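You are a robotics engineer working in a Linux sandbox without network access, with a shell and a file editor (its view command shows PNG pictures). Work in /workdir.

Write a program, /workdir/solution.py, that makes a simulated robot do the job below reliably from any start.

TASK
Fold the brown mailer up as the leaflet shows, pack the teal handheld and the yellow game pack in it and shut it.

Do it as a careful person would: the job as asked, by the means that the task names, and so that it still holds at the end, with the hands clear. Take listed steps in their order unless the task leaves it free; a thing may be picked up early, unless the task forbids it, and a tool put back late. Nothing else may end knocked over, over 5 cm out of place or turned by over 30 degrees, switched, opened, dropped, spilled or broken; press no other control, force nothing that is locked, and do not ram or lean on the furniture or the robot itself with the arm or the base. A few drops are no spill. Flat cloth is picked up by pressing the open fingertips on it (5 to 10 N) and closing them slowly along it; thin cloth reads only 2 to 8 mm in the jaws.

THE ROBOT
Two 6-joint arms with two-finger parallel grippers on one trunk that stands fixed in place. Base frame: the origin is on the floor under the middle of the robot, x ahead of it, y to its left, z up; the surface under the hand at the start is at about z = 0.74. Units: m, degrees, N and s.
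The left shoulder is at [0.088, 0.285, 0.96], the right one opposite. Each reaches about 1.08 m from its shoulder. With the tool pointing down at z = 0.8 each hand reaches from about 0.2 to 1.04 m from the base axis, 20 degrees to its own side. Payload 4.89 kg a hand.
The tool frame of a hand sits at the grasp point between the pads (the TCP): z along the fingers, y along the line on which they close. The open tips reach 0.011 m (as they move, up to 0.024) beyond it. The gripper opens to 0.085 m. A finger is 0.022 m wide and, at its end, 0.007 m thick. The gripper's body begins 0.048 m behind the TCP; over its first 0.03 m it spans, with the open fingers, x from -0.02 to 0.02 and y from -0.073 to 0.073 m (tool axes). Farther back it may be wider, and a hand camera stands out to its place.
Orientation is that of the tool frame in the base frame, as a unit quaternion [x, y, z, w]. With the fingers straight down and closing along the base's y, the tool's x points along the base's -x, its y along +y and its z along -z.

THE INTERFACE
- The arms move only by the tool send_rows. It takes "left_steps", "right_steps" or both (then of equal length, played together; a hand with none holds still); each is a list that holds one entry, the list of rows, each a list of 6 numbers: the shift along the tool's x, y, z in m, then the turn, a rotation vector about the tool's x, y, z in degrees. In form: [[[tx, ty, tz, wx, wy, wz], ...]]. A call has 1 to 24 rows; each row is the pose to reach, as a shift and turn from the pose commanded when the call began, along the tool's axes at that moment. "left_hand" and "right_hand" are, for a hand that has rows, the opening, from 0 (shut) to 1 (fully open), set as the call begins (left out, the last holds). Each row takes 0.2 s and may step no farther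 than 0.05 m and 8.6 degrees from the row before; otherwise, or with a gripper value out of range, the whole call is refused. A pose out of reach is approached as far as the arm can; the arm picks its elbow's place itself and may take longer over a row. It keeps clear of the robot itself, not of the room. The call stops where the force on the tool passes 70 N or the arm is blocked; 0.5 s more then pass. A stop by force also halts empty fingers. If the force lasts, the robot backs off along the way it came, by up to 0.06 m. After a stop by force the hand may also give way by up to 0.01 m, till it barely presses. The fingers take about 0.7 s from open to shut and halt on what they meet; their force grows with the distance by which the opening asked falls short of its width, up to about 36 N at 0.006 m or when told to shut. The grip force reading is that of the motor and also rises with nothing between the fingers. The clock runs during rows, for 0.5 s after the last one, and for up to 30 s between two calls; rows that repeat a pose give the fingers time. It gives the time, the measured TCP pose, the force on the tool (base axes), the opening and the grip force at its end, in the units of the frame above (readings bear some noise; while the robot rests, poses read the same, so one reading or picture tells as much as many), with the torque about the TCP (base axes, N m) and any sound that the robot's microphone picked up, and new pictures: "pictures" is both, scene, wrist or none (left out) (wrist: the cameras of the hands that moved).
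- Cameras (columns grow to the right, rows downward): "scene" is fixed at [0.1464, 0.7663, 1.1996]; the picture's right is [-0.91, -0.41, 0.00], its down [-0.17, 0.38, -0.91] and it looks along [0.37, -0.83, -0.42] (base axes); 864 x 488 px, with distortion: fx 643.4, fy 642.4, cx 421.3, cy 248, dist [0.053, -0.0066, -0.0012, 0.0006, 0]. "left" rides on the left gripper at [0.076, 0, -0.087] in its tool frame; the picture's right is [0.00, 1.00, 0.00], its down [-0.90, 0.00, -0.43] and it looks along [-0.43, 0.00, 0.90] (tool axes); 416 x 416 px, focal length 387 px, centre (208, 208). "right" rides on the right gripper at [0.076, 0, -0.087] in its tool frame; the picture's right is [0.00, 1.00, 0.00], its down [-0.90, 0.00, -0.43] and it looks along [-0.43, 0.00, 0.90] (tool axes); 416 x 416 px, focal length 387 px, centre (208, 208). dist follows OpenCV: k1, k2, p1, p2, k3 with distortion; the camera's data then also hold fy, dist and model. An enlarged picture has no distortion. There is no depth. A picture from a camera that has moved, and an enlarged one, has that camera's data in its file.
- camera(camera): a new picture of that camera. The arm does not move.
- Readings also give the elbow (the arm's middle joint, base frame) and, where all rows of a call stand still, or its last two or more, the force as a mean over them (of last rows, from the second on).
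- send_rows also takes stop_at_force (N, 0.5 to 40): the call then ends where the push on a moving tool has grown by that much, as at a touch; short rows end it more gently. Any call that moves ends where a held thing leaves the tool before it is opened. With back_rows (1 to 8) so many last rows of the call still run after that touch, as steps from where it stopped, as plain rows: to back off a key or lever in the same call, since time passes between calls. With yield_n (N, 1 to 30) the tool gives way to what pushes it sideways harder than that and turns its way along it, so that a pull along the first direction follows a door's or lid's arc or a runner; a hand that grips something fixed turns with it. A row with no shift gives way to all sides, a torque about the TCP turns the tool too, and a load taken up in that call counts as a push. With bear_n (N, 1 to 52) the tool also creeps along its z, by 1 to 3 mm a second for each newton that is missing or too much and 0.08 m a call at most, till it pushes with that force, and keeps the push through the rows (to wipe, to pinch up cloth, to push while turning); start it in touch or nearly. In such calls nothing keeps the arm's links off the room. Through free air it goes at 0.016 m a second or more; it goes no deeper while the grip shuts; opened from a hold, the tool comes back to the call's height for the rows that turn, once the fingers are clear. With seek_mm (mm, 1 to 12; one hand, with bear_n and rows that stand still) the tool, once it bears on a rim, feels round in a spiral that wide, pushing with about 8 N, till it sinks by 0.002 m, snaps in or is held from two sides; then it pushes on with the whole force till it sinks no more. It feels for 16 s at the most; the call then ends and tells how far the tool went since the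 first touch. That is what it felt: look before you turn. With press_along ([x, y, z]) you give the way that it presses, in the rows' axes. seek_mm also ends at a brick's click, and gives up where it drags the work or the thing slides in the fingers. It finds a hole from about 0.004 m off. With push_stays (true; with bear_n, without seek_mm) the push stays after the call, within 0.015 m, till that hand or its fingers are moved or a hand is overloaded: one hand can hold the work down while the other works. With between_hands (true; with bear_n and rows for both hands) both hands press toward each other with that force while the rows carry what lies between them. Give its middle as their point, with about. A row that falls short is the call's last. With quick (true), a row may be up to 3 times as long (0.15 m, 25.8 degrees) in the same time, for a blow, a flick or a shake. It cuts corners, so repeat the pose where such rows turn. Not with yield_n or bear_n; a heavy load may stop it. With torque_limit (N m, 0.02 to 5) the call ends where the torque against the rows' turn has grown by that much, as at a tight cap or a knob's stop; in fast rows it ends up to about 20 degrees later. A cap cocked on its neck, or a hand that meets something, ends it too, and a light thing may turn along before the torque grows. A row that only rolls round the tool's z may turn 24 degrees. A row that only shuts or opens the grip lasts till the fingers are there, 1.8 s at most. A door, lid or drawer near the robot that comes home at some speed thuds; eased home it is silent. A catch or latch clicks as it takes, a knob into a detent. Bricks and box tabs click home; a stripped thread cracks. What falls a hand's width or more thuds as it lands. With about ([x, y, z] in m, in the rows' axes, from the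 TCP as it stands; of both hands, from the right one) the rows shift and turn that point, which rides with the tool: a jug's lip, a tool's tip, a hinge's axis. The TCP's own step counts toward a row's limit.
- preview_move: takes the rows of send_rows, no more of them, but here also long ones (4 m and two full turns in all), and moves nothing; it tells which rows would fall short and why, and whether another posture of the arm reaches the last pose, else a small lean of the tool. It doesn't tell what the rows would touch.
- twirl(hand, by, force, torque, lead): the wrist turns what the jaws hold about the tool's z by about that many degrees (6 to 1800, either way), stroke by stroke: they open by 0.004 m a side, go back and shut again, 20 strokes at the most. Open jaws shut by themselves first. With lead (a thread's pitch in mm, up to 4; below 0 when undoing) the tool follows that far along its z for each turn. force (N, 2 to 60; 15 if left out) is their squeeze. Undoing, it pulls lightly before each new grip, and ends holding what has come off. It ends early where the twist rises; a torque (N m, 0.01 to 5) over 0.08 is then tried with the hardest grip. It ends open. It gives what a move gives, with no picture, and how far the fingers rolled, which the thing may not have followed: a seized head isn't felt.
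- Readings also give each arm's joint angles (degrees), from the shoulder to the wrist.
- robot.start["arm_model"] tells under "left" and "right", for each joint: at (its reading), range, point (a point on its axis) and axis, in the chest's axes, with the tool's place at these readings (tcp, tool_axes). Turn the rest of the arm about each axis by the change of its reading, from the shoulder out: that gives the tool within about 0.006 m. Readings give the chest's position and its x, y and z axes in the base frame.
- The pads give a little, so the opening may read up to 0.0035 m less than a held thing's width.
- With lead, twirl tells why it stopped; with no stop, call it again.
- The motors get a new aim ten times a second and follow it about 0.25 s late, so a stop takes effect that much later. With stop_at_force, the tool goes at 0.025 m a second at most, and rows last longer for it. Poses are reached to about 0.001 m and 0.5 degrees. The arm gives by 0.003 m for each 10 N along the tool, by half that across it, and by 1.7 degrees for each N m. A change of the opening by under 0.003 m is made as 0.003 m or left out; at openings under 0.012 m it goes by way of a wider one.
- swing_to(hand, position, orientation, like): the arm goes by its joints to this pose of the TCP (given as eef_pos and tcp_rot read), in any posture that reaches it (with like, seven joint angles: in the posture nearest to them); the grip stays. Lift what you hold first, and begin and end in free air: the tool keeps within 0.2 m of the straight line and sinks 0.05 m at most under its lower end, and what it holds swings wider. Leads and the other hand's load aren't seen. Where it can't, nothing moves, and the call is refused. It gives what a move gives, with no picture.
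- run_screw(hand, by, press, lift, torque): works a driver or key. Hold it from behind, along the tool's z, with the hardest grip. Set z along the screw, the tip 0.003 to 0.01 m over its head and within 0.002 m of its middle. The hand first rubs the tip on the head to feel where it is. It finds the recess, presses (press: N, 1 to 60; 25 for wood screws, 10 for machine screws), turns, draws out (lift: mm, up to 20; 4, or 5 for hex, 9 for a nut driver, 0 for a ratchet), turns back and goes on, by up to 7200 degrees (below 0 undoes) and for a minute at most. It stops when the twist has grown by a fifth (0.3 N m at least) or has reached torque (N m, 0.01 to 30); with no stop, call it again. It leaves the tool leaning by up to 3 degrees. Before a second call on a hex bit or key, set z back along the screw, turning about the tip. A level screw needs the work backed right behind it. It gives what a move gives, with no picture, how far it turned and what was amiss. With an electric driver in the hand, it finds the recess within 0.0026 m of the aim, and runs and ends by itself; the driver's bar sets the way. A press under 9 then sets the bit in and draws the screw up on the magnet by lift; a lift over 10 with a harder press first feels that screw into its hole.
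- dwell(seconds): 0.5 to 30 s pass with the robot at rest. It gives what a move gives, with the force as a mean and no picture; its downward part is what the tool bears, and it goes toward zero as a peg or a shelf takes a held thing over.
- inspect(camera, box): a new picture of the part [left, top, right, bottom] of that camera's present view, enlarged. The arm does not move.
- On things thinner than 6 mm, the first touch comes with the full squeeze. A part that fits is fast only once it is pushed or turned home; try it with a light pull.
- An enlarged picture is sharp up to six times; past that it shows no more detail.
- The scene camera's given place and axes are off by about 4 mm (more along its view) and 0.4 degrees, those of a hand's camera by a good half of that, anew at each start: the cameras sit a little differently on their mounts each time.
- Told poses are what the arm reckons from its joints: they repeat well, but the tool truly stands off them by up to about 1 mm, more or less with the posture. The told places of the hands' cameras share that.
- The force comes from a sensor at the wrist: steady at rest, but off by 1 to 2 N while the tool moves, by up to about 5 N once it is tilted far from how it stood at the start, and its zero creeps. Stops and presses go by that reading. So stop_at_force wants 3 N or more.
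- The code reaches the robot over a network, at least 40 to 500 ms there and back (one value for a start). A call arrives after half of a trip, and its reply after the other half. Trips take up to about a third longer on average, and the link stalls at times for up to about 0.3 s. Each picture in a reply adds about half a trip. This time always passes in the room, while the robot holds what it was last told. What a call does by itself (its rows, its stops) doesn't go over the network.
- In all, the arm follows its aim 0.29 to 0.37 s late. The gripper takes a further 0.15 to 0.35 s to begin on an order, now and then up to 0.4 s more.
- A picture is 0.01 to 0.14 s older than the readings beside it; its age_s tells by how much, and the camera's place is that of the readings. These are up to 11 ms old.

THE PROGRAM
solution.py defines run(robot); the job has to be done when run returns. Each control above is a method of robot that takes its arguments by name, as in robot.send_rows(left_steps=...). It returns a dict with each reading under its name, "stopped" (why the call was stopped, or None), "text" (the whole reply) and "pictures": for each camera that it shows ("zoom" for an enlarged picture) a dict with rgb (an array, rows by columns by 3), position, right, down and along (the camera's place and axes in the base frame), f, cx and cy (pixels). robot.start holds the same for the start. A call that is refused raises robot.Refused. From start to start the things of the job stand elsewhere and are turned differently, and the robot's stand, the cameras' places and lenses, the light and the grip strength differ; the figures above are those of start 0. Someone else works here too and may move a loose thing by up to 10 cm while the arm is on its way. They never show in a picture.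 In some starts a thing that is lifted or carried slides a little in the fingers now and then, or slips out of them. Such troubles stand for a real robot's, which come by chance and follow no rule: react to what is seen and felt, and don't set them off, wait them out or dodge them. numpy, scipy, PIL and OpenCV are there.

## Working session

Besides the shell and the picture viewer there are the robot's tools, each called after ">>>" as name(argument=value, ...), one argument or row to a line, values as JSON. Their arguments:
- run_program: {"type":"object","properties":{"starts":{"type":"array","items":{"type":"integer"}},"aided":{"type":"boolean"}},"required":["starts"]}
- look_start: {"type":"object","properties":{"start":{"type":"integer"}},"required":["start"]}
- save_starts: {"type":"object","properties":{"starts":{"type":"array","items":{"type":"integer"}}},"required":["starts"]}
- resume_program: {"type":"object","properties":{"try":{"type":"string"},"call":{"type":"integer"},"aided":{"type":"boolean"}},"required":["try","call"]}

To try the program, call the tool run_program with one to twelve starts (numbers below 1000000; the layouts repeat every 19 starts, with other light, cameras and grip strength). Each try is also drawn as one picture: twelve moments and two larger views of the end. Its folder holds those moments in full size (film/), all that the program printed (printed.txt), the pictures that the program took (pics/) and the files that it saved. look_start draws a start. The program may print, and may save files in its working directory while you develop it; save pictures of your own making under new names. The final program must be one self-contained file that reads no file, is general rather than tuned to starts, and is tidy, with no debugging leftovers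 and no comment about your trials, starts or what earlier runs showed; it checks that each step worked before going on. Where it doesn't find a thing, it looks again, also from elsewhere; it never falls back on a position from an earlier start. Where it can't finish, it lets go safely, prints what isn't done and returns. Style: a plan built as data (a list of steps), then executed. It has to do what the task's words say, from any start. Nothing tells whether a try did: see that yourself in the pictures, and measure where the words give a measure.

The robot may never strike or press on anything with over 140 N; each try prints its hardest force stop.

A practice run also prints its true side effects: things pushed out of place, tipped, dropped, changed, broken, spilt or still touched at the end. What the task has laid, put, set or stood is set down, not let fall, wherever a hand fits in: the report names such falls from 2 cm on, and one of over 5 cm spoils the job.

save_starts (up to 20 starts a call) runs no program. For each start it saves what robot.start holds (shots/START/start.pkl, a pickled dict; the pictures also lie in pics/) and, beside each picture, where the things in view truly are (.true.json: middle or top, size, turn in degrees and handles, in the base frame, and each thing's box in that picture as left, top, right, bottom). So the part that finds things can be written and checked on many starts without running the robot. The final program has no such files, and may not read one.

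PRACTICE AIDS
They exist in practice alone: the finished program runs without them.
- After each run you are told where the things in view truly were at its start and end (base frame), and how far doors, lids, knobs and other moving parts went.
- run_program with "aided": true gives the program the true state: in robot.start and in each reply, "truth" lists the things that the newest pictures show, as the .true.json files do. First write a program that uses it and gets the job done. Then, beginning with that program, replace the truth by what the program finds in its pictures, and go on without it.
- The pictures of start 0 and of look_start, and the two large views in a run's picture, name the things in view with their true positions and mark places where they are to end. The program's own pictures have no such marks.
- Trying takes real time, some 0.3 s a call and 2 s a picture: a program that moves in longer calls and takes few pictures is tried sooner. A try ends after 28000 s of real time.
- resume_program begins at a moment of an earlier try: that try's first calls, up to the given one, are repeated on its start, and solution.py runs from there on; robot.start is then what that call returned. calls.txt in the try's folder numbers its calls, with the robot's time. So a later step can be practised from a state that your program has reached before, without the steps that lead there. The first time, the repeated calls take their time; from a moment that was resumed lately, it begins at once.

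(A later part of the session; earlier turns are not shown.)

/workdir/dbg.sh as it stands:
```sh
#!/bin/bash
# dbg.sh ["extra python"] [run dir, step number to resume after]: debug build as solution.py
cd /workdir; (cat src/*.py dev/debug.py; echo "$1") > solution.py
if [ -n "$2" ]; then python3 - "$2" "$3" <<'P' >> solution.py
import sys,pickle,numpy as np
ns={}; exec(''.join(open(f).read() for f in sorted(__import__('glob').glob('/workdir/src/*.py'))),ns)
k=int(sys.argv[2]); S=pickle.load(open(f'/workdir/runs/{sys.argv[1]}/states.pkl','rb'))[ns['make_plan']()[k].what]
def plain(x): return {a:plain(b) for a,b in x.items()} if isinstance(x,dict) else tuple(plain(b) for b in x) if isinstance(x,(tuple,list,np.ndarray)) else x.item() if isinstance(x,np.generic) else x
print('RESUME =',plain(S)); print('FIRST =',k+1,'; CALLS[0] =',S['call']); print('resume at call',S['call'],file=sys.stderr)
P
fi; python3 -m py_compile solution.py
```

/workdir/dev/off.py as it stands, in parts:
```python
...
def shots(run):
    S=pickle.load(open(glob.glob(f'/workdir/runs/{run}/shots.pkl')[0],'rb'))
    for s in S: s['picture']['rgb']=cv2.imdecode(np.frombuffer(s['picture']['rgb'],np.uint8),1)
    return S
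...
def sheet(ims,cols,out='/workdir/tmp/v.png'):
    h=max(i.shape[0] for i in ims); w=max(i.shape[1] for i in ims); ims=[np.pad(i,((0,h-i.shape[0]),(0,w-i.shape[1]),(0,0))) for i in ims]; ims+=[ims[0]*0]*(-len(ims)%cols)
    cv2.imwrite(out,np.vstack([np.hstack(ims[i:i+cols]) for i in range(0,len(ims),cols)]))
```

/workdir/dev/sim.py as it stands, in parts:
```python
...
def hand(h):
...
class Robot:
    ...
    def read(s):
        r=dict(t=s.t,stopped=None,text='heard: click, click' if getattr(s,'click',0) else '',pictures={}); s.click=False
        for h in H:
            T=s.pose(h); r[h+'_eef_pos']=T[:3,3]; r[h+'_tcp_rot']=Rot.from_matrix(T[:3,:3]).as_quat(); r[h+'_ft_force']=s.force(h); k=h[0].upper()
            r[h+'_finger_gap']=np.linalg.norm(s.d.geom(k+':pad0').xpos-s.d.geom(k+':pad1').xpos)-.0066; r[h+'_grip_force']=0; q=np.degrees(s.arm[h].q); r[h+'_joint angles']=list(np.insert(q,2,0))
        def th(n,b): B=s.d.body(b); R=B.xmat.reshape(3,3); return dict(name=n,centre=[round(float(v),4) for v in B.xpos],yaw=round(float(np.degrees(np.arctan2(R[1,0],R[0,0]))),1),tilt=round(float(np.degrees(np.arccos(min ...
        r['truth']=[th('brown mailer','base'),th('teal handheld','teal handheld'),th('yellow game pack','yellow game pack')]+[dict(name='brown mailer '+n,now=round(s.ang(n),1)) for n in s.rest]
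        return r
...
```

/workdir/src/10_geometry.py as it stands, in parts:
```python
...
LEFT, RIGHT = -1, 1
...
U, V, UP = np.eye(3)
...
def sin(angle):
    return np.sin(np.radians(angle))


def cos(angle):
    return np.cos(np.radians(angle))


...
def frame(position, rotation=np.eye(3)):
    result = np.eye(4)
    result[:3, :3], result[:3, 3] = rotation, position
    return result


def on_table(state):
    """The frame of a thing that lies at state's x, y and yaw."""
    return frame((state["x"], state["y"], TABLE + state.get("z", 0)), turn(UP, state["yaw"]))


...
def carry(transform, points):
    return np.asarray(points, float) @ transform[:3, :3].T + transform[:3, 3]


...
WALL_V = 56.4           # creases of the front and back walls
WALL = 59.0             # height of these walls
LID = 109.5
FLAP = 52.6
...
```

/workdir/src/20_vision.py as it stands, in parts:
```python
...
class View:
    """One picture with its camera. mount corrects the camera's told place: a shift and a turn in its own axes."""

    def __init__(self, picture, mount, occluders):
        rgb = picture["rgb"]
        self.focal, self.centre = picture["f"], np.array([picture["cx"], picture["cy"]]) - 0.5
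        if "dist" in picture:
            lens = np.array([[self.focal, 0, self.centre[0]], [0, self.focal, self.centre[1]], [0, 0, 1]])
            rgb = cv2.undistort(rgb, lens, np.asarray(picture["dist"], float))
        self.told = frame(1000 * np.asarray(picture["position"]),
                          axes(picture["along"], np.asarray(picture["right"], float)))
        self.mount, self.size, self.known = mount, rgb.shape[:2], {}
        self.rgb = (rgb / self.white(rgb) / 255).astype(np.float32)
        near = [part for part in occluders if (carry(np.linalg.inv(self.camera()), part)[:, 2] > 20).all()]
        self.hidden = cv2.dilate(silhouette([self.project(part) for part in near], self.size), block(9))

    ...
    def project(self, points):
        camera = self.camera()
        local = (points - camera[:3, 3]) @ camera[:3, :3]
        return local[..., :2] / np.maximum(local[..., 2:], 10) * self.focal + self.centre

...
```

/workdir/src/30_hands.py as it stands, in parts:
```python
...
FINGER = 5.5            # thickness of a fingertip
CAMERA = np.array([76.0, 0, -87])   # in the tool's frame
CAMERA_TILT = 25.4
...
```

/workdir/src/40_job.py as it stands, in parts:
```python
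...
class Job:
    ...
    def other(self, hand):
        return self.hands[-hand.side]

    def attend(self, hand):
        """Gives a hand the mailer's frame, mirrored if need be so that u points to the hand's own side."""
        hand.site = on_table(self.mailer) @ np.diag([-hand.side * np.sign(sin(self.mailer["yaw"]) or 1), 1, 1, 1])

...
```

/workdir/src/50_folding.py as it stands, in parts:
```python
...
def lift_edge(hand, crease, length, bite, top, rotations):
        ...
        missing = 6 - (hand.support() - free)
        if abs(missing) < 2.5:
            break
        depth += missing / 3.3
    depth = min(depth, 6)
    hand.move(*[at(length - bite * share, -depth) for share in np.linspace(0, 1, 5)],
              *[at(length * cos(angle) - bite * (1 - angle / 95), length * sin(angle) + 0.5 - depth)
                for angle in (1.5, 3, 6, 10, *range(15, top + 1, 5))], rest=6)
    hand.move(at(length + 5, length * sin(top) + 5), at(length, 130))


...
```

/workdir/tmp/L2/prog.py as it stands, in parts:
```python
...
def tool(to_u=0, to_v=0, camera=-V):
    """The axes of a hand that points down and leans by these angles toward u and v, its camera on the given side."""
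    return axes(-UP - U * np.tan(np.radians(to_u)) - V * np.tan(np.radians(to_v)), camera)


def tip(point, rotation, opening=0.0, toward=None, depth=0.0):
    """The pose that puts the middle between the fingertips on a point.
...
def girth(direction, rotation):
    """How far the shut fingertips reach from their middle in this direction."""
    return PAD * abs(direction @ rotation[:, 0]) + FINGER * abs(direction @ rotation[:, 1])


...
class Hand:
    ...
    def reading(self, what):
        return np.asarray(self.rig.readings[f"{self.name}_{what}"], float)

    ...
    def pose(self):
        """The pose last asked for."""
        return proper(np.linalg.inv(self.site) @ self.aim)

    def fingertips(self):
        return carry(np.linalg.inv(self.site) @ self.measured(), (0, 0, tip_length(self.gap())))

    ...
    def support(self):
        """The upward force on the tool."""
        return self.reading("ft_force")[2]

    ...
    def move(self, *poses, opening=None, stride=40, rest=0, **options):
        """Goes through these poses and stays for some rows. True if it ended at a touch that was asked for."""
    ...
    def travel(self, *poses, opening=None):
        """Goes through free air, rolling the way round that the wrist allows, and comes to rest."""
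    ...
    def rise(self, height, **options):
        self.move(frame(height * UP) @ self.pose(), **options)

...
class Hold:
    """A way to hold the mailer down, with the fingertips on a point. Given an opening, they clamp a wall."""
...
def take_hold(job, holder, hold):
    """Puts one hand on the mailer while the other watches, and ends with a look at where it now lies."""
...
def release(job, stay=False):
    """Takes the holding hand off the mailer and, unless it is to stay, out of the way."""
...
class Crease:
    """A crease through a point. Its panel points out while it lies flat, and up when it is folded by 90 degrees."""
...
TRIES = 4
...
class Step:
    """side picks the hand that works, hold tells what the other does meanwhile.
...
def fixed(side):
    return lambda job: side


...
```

View /workdir/runs/057_start21/film.png

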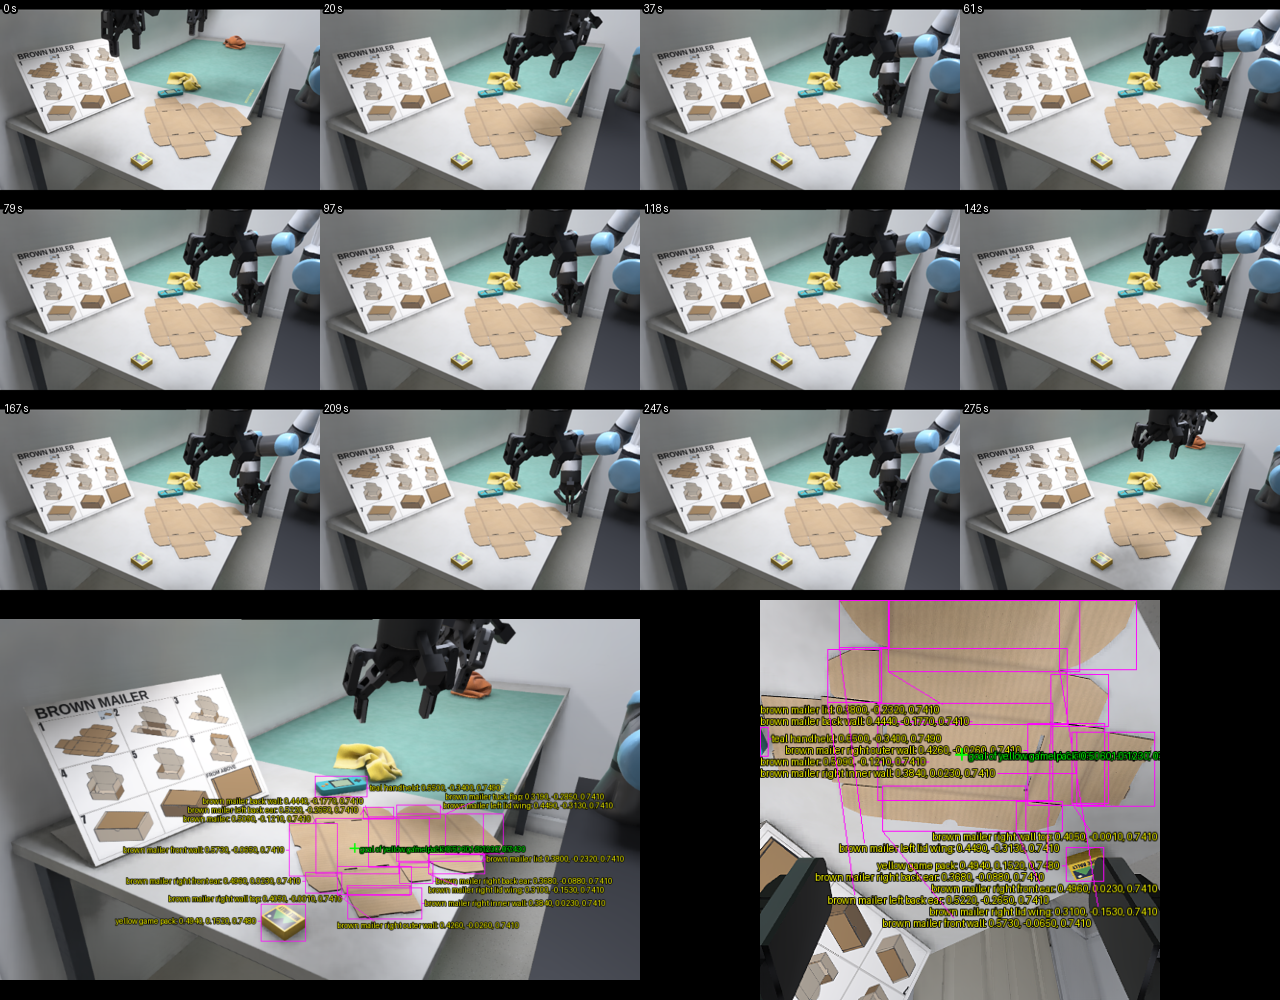

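```bash
cd /workdir; cat > tmp/t.py <<'E'
import sys; sys.path.insert(0,'dev')
from off import *
S=shots('056_start21'); ims=[]
for i in (4,5,6,7):
    s=S[i]; v=View(s['picture'],s['mount'],s['occluders'])
    x,y=np.meshgrid(np.arange(450,200,-.5),np.arange(-170,-420,-.5),indexing='ij')
    m=v.project(np.stack([x,y,np.full(x.shape,740.)],-1)).astype(np.float32)
    im=np.ascontiguousarray((cv2.remap(v.rgb,m[...,0],m[...,1],cv2.INTER_CUBIC).clip(0,1)*255).astype(np.uint8)[:,:,::-1])
    for gx in range(220,450,20): cv2.putText(im,'-%d'%gx,(0,int((450-gx)*2)+4),0,.4,(0,0,255),1)
    M=on_table(dict(x=509,y=-121,yaw=131))
    for p in ((0,287,0),(0,299,0)):
        q=carry(M,p); cv2.circle(im,(int((-170-q[1])*2),int((450-q[0])*2)),3,(255,0,0),-1); print(q)
    ims.append(im)
sheet([ims[0],ims[1]],2)
E
python3 tmp/t.py | head -2
```

```text
[ 292.4  -309.29  740.  ]
[ 283.34 -317.16  740.  ]
```

View /workdir/tmp/v.png

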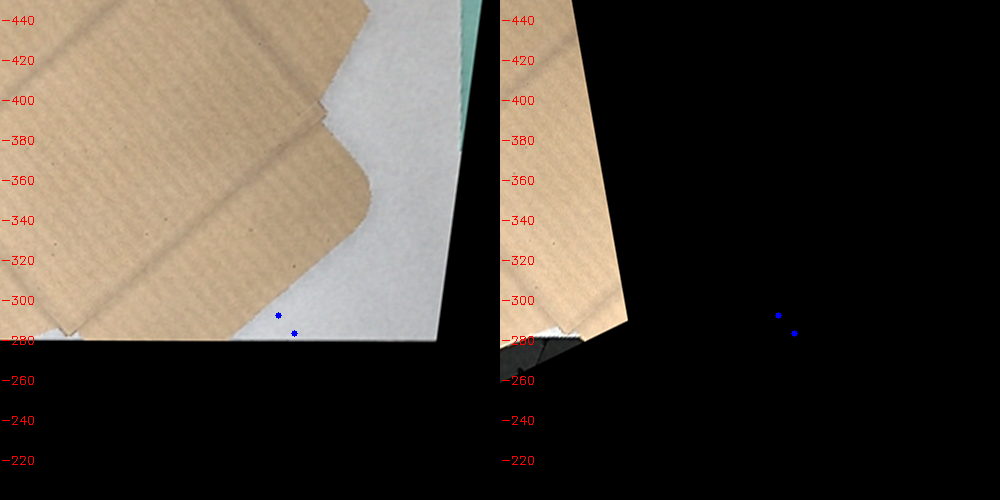

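```bash
cd /workdir; grep -B8 "70 N" runs/054_start22/log.txt | grep -E "==|70 N" | cut -c1-150;  grep -B12 "70 N" runs/054_start22/log.txt | grep -E "==" | cut -c1-150; cat > tmp/exp.py <<'E'
def exp(job, hand):
    job.attend(hand); length = LID + FLAP + 12
    for name, u, dv, rotation in (("u45 lean15", 45, 0, tool(15, 0, -U)), ("u120 lean15", 120, 0, tool(15, 0, -U)), ("u200 v-100 lean15", 200, -100, tool(15, 0, -U)), ("u200 v-100 lean0", 200, -100, tool(0, 0, -U)), ("u50 lean8", 55, 0, tool(8, 0, -U))):
        crease = Crease((u, WALL_V + WALL + dv, 0), V)
        def at(out, height):
            return tip(crease.point + crease.out * (out + girth(crease.out, rotation)) + UP * (height + girth(UP, rotation)), rotation)
        res = []
        for k in range(4):
            try:
                hand.travel(at(length + 6, 25), opening=0); free = hand.support()
                hand.move(at(length + 4, 4), stride=6)
                depth = 2
                hand.move(at(length + 4, -depth), stride=0.7, rest=2); f = hand.support() - free
                hand.move(*[at(length - 5 * share, -depth) for share in np.linspace(0, 1, 5)], rest=2)
                res.append("%.0f>%.0f" % (f, hand.support() - free))
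            except Trouble as t: res.append("X" + str(t)[:17])
            hand.rise(25)
        print(name, hand.aim[:2, 3], res)
make_plan = lambda: [Step("exp", exp, fixed(RIGHT))]; TRIES = 1
E
./dbg.sh "$(cat tmp/exp.py)" 056_start21 1
```

```text
  #213 469s l 7 tip [227.3   1.    0.9] F [0.6 0.8 1.1] g1.2 other 4 stopped in row 7 (left hand): the force on the tool passed its limit at 70 N (the
==>  @418,19,-87 
== lift the left side's edgeresume at call 13
```

>>> resume_program(
  try="056_start21",
  call=13,
)

```text
start 21: the program ran to its end; ended at 216 s after 108 calls; force stops 11, the hardest at 70 N; side effects: none; picture: runs/058_start21/film.png
truly, at the start (base frame, m): brown mailer middle [0.509, -0.121, 0.741], turned 131.0 degrees; teal handheld middle [0.65, -0.34, 0.749], turned 50.0 degrees; brown mailer inside top [0.506, -0.123, 0.743], turned 131.0 degrees; yellow game pack middle [0.494, 0.152, 0.748], turned -14.0 degrees; brown mailer left back ear middle [0.522, -0.265, 0.741], turned to 0.0 degrees (shut 90.0, open 0.0); brown mailer left lid wing middle [0.449, -0.313, 0.741], turned to 0.0 degrees (shut 90.0, open 0.0); brown mailer left outer wall middle [0.591, -0.216, 0.741], turned to -0.0 degrees (shut 90.0, open 0.0); brown mailer left wall top middle [0.612, -0.24, 0.741], turned to 0.0 degrees (shut 90.0, open 0.0); brown mailer left inner wall middle [0.634, -0.265, 0.741], turned to 0.0 degrees (shut 90.0, open 0.0); brown mailer back wall middle [0.444, -0.177, 0.741], turned to -0.0 degrees (shut 90.0, open 0.0); brown mailer lid middle [0.38, -0.232, 0.741], turned to -0.0 degrees (shut 90.0, open 0.0); brown mailer right front ear middle [0.496, 0.023, 0.741], turned to -0.0 degrees (shut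 90.0, open 0.0); brown mailer left front ear middle [0.65, -0.154, 0.741], turned to -0.0 degrees (shut 90.0, open 0.0); brown mailer tuck flap middle [0.319, -0.285, 0.741], turned to -0.0 degrees (shut 90.0, open 0.0); brown mailer right wall top middle [0.405, -0.001, 0.741], turned to 0.0 degrees (shut 90.0, open 0.0); brown mailer right inner wall middle [0.384, 0.023, 0.741], turned to 0.0 degrees (shut 90.0, open 0.0)
truly, at the end (base frame, m): brown mailer middle [0.509, -0.121, 0.741], turned 131.0 degrees; teal handheld middle [0.65, -0.34, 0.749], turned 50.0 degrees; brown mailer inside top [0.506, -0.123, 0.743], turned 131.0 degrees; yellow game pack middle [0.494, 0.152, 0.748], turned -14.0 degrees; brown mailer right wall top middle [0.405, -0.001, 0.741], turned to 0.0 degrees (shut 90.0, open 0.0); brown mailer lid middle [0.38, -0.232, 0.741], turned to -0.0 degrees (shut 90.0, open 0.0); brown mailer right inner wall middle [0.384, 0.023, 0.741], turned to 0.0 degrees (shut 90.0, open 0.0); brown mailer right outer wall middle [0.426, -0.026, 0.741], turned to -0.0 degrees (shut 90.0, open 0.0); brown mailer back wall middle [0.444, -0.177, 0.741], turned to -0.0 degrees (shut 90.0, open 0.0); brown mailer left lid wing middle [0.449, -0.313, 0.741], turned to 0.0 degrees (shut 90.0, open 0.0); brown mailer right back ear middle [0.368, -0.088, 0.741], turned to 0.0 degrees (shut 90.0, open 0.0); brown mailer right front ear middle [0.496, 0.023, 0.741], turned to -0.0 degrees (shut 90.0, open 0.0); brown mailer tuck flap middle [0.319, -0.285, 0.741], turned to -0.0 degrees (shut 90.0, open 0.0); brown mailer left back ear middle [0.522, -0.265, 0.741], turned to 0.0 degrees (shut 90.0, open 0.0); brown mailer right lid wing middle [0.31, -0.153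, 0.741], turned to 0.0 degrees (shut 90.0, open 0.0); brown mailer front wall middle [0.573, -0.065, 0.741], turned to 0.0 degrees (shut 90.0, open 0.0)
truly, parts that move: brown mailer left back ear turns from 90 (shut) to 0 (open) degrees: 0 at the start, 0 to 0 on the way, 0 at the end; brown mailer left lid wing turns from 90 (shut) to 0 (open) degrees: 0 at the start, 0 to 0 on the way, 0 at the end; brown mailer left outer wall turns from 90 (shut) to 0 (open) degrees: -0 at the start, -0 to -0 on the way, -0 at the end; brown mailer left wall top turns from 90 (shut) to 0 (open) degrees: 0 at the start, 0 to 0 on the way, 0 at the end; brown mailer left inner wall turns from 90 (shut) to 0 (open) degrees: 0 at the start, 0 to 0 on the way, 0 at the end; brown mailer back wall turns from 90 (shut) to 0 (open) degrees: -0 at the start, -0 to -0 on the way, -0 at the end; brown mailer lid turns from 90 (shut) to 0 (open) degrees: -0 at the start, -0 to -0 on the way, -0 at the end; brown mailer right front ear turns from 90 (shut) to 0 (open) degrees: -0 at the start, -0 to -0 on the way, -0 at the end
u45 lean15 [ 322.  -350.1] ['Xstopped in row 4 ', 'Xstopped in row 3 ', 'Xstopped in row 5 ', 'Xstopped in row 6 ']
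u120 lean15 [ 372.4 -407. ] ['Xstopped in row 3 ', '10>10', '7>8', 'Xstopped in row 6 ']
u200 v-100 lean15 [ 500.8 -400.4] ['7>7', '6>7', '7>8', '7>7']
u200 v-100 lean0 [ 491.  -400.9] ['9>10', '5>6', '5>7', 'Xstopped in row 3 ']
u50 lean8 [ 325.6 -357.3] ['Xstopped in row 3 ', 'Xstopped in row 3 ', 'Xstopped in row 3 ', 'Xstopped in row 4 ']
#113 204s exp  @509,-120,131 ?  h? g?
The mailer is folded, packed and shut.
```

```bash
cd /workdir; cat > tmp/exp.py <<'E'
HOLD = Hold((0, -28, 9), (35, 0))
def exp(job, hand):
    length = LID + FLAP; crease = Crease((0, WALL_V + WALL, 0), V); rotation = tool(15, 0, -U)
    def at(out, height):
        return tip(crease.point + crease.out * (out + girth(crease.out, rotation)) + UP * (height + girth(UP, rotation)), rotation)
    def F(): return hand.site[:3, :3].T @ (hand.reading("ft_force") - zero)
    for name in ("touch-up-in-down", "in-down", "no touch"):
        for k in range(5):
            res = []; stage = "hold"
            try:
                take_hold(job, job.other(hand), HOLD); job.attend(hand)
                hand.travel(at(length + 6, 60), opening=0); hand.move(at(length + 6, 10), rest=1); zero = hand.reading("ft_force")
                hand.move(at(length + 4, 4), stride=3)
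                if name.startswith("touch"):
                    stage = "touch"; hand.move(at(length + 4, -1), stride=0.7, rest=2); res += [F(), hand.fingertips()]
                    z = -1 + F()[2] / 3.3
                else: z = 0.3
                stage = "up"; hand.move(at(length + 4, z + 1), stride=1, rest=1); res += [F()[2].round(1), hand.fingertips()[2].round(1)]
                stage = "in"; hand.move(at(length - 1.5, z + 1), stride=1.5, rest=1); res += [F(), hand.fingertips()]
                if name != "no touch":
                    stage = "down"; hand.move(at(length - 1.5, z - 1.8), stride=0.7, rest=1); res += [F()]
                stage = "bite"; hand.move(frame(-3.5 * V) @ hand.pose(), stride=1.2, rest=1); res += [F(), hand.fingertips()]
                stage = "out"; hand.move(frame(5 * V + 2 * UP) @ hand.pose(), at(length + 6, 20), stride=3)
            except Trouble as t:
                res.append("X " + stage + " " + str(t)[:17]); hand.rise(25); release(job, stay=True)
            print(name, *res)
make_plan = lambda: [Step("exp", exp, fixed(RIGHT))]; TRIES = 1
E
./dbg.sh "$(cat tmp/exp.py)" 056_start21 1
```

```text
resume at call 13
```

>>> resume_program(
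  try="056_start21",
  call=13,
)

```text
start 21: the program ran to its end; ended at 269 s after 136 calls; force stops 0; side effects: none; picture: runs/059_start21/film.png
truly, at the start (base frame, m): brown mailer middle [0.509, -0.121, 0.741], turned 131.0 degrees; teal handheld middle [0.65, -0.34, 0.749], turned 50.0 degrees; brown mailer inside top [0.506, -0.123, 0.743], turned 131.0 degrees; yellow game pack middle [0.494, 0.152, 0.748], turned -14.0 degrees; brown mailer left back ear middle [0.522, -0.265, 0.741], turned to 0.0 degrees (shut 90.0, open 0.0); brown mailer left lid wing middle [0.449, -0.313, 0.741], turned to 0.0 degrees (shut 90.0, open 0.0); brown mailer left outer wall middle [0.591, -0.216, 0.741], turned to -0.0 degrees (shut 90.0, open 0.0); brown mailer left wall top middle [0.612, -0.24, 0.741], turned to 0.0 degrees (shut 90.0, open 0.0); brown mailer left inner wall middle [0.634, -0.265, 0.741], turned to 0.0 degrees (shut 90.0, open 0.0); brown mailer back wall middle [0.444, -0.177, 0.741], turned to -0.0 degrees (shut 90.0, open 0.0); brown mailer lid middle [0.38, -0.232, 0.741], turned to -0.0 degrees (shut 90.0, open 0.0); brown mailer right front ear middle [0.496, 0.023, 0.741], turned to -0.0 degrees (shut 90.0, open 0.0); brown mailer left front ear middle [0.65, -0.154, 0.741], turned to -0.0 degrees (shut 90.0, open 0.0); brown mailer tuck flap middle [0.319, -0.285, 0.741], turned to -0.0 degrees (shut 90.0, open 0.0); brown mailer right wall top middle [0.405, -0.001, 0.741], turned to 0.0 degrees (shut 90.0, open 0.0); brown mailer right inner wall middle [0.384, 0.023, 0.741], turned to 0.0 degrees (shut 90.0, open 0.0)
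truly, at the end (base frame, m): brown mailer middle [0.51, -0.12, 0.742], turned 131.0 degrees; teal handheld middle [0.65, -0.34, 0.749], turned 50.0 degrees; brown mailer inside top [0.507, -0.123, 0.743], turned 131.0 degrees; yellow game pack middle [0.494, 0.152, 0.748], turned -14.0 degrees; brown mailer right wall top middle [0.407, 0.0, 0.742], turned to -0.0 degrees (shut 90.0, open 0.0); brown mailer right inner wall middle [0.386, 0.024, 0.742], turned to -0.0 degrees (shut 90.0, open 0.0); brown mailer right outer wall middle [0.428, -0.025, 0.742], turned to 0.1 degrees (shut 90.0, open 0.0); brown mailer right back ear middle [0.369, -0.086, 0.742], turned to 0.0 degrees (shut 90.0, open 0.0); brown mailer right front ear middle [0.498, 0.024, 0.742], turned to 0.1 degrees (shut 90.0, open 0.0); brown mailer lid middle [0.381, -0.231, 0.742], turned to 0.4 degrees (shut 90.0, open 0.0); brown mailer back wall middle [0.445, -0.177, 0.742], turned to -0.0 degrees (shut 90.0, open 0.0); brown mailer left lid wing middle [0.449, -0.312, 0.742], turned to -0.0 degrees (shut 90.0, open 0.0); brown mailer tuck flap middle [0.319, -0.284, 0.743], turned to 0.5 degrees (shut 90.0, open 0.0); brown mailer left back ear middle [0.522, -0.265, 0.742], turned to 0.0 degrees (shut 90.0, open 0.0); brown mailer right lid wing middle [0.311, -0.151, 0.742], turned to 0.0 degrees (shut 90.0, open 0.0); brown mailer front wall middle [0.575, -0.065, 0.742], turned to 0.1 degrees (shut 90.0, open 0.0)
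truly, parts that move: brown mailer left back ear turns from 90 (shut) to 0 (open) degrees: 0 at the start, 0 to 0 on the way, 0 at the end; brown mailer left lid wing turns from 90 (shut) to 0 (open) degrees: 0 at the start, 0 to 0 on the way, -0 at the end; brown mailer left outer wall turns from 90 (shut) to 0 (open) degrees: -0 at the start, -0 to -0 on the way, 0 at the end; brown mailer left wall top turns from 90 (shut) to 0 (open) degrees: 0 at the start, 0 to 0 on the way, -0 at the end; brown mailer left inner wall turns from 90 (shut) to 0 (open) degrees: 0 at the start, 0 to 0 on the way, 0 at the end; brown mailer back wall turns from 90 (shut) to 0 (open) degrees: -0 at the start, -0 to -0 on the way, -0 at the end; brown mailer lid turns from 90 (shut) to 0 (open) degrees: -0 at the start, -0 to 0.6 on the way, 0.4 at the end; brown mailer right front ear turns from 90 (shut) to 0 (open) degrees: -0 at the start, -0 to 0.1 on the way, 0.1 at the end
touch-up-in-down [-2.6  2.5  8. ] [  0.8 286.2   3.4] 0.2 4.7 [0.2 4.5 3.9] [  1.2 282.2   5.3] [-1.1  5.8  8.4] [ 0.6 14.6  7.2] [  1.3 282.3   4. ]
touch-up-in-down [-0.5 -0.7  2.8] [  0.6 286.4   3.1] 0.0 3.7 [1.3 8.9 0.3] [ -0.3 284.4   4. ] [-0.6  8.8  8.2] [-0.4 17.7  9. ] [ -0.7 283.7   3.2]
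touch-up-in-down [ 1.  -0.9  3. ] [  0.7 286.8   3.2] 0.4 3.5 [1.2 6.7 0.4] [  0.3 284.4   3.6] [-0.   9.5  7.8] [ 0.5 17.8  9.4] [  0.1 283.8   3.1]
touch-up-in-down [-0.4 -0.3  2.4] [  0.6 287.    3.2] 0.2 3.4 [0.8 8.4 0.9] [  0.1 284.4   3. ] [0.1 9.6 8.6] [ 1.7 19.1 13.3] [  0.1 283.6   2.8]
touch-up-in-down [0.2 2.5 6.4] [  0.2 287.5   2.9] -0.1 4.4 [1.3 8.4 0.2] [ -0.2 284.2   4.4] [ 0.  10.1  7.9] [ 0.5 17.4  9.9] [ -0.3 283.4   3. ]
in-down -0.5 4.2 [1.1 7.3 0.1] [  0.2 284.1   3.6] [-0.4  6.5  7.1] [-0.1 16.8 10. ] [  0.1 283.3   3.1]
in-down 0.3 4.0 [1.5 7.9 0. ] [  0.2 284.    3.3] [0.8 9.7 7.9] [ 3.  18.6  8.7] [  0.2 283.4   3.1]
in-down -0.4 4.0 [ 1.4  8.6 -0.3] [  0.6 283.8   3.8] [0.5 9.7 7.6] [ 0.1 17.9  9.4] [  0.4 283.4   3.2]
in-down 0.3 3.8 [ 1.1  7.7 -0.2] [ -0.1 283.8   3. ] [-0.2  7.4  7.3] [ 2.7 19.2  9. ] [  0.2 283.2   3. ]
in-down 0.3 4.2 [0.8 6.8 0.3] [ -0.5 283.8   4. ] [-0.1  6.7  7.9] [-0.2 17.5 10.2] [ -0.6 283.3   2.9]
no touch 0.1 4.0 [ 2.1  7.5 -0.3] [  0.1 283.8   3.6] [ 4.3 17.8  0.1] [ -0.2 282.5   3.6]
no touch 0.2 4.3 [0.8 7.5 0.1] [  0.5 283.8   3.6] [ 4.6 15.3 -0.1] [  0.2 282.6   3.7]
no touch 0.6 4.1 [ 1.   5.7 -0.1] [ -0.5 283.8   4.4] [ 1.9 12.9  0.4] [ -0.5 283.    3.9]
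no touch -0.1 4.7 [0.9 5.5 0.3] [ -0.1 283.6   3.8] [ 3.9 14.3  0.3] [ -0.3 282.5   3.6]
no touch 0.1 4.4 [0.8 5.2 0. ] [  0.2 284.1   4. ] [ 3.9 13.8  0.2] [  0.  282.8   3.5]
#139 251s exp  @510,-120,131 ?  h? g?
The mailer is folded, packed and shut.
```

```bash
cd /workdir; python3 - <<'P'
s=open('src/50_folding.py').read(); i=s.index('    hand.move(at(length + 4, 4), stride=3)'); j=s.index('    hand.move(at(length + 5, length * sin(top)')
open('src/50_folding.py','w').write(s[:i]+'''    hand.move(at(length + 4, 4), stride=3)
    hand.move(at(length + 4, -2), stride=0.7, rest=2)
    table = min((hand.support() - free) / STIFFNESS - 2, 1.5)
    # A fingertip chatters if it slides under pressure, so it goes up to the edge just above the table.
    hand.move(at(length + 4, table + 1), at(length + 4, table + 1), at(length - 1.5, table + 1), stride=1.5, rest=1)
    low = table - 6 / STIFFNESS
    hand.move(at(length - 1.5, low), stride=0.7, rest=1)
    hand.move(*[at(out, low) for out in np.linspace(length - 1.5, length - bite, 5)[1:]],
              *[at(length * cos(angle) - bite * (1 - angle / 95), length * sin(angle) + 0.5 + low)
                for angle in (1.5, 3, 6, 10, *range(15, top + 1, 5))], rest=6)
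'''+s[j:])
s=open('src/30_hands.py').read()
open('src/30_hands.py','w').write(s.replace('CAMERA = np','STIFFNESS = 3.3         # of an arm along its tool, in N per mm\nCAMERA = np',1))
P
./dbg.sh "VERBOSE=False"
```

```text
(no output)
```

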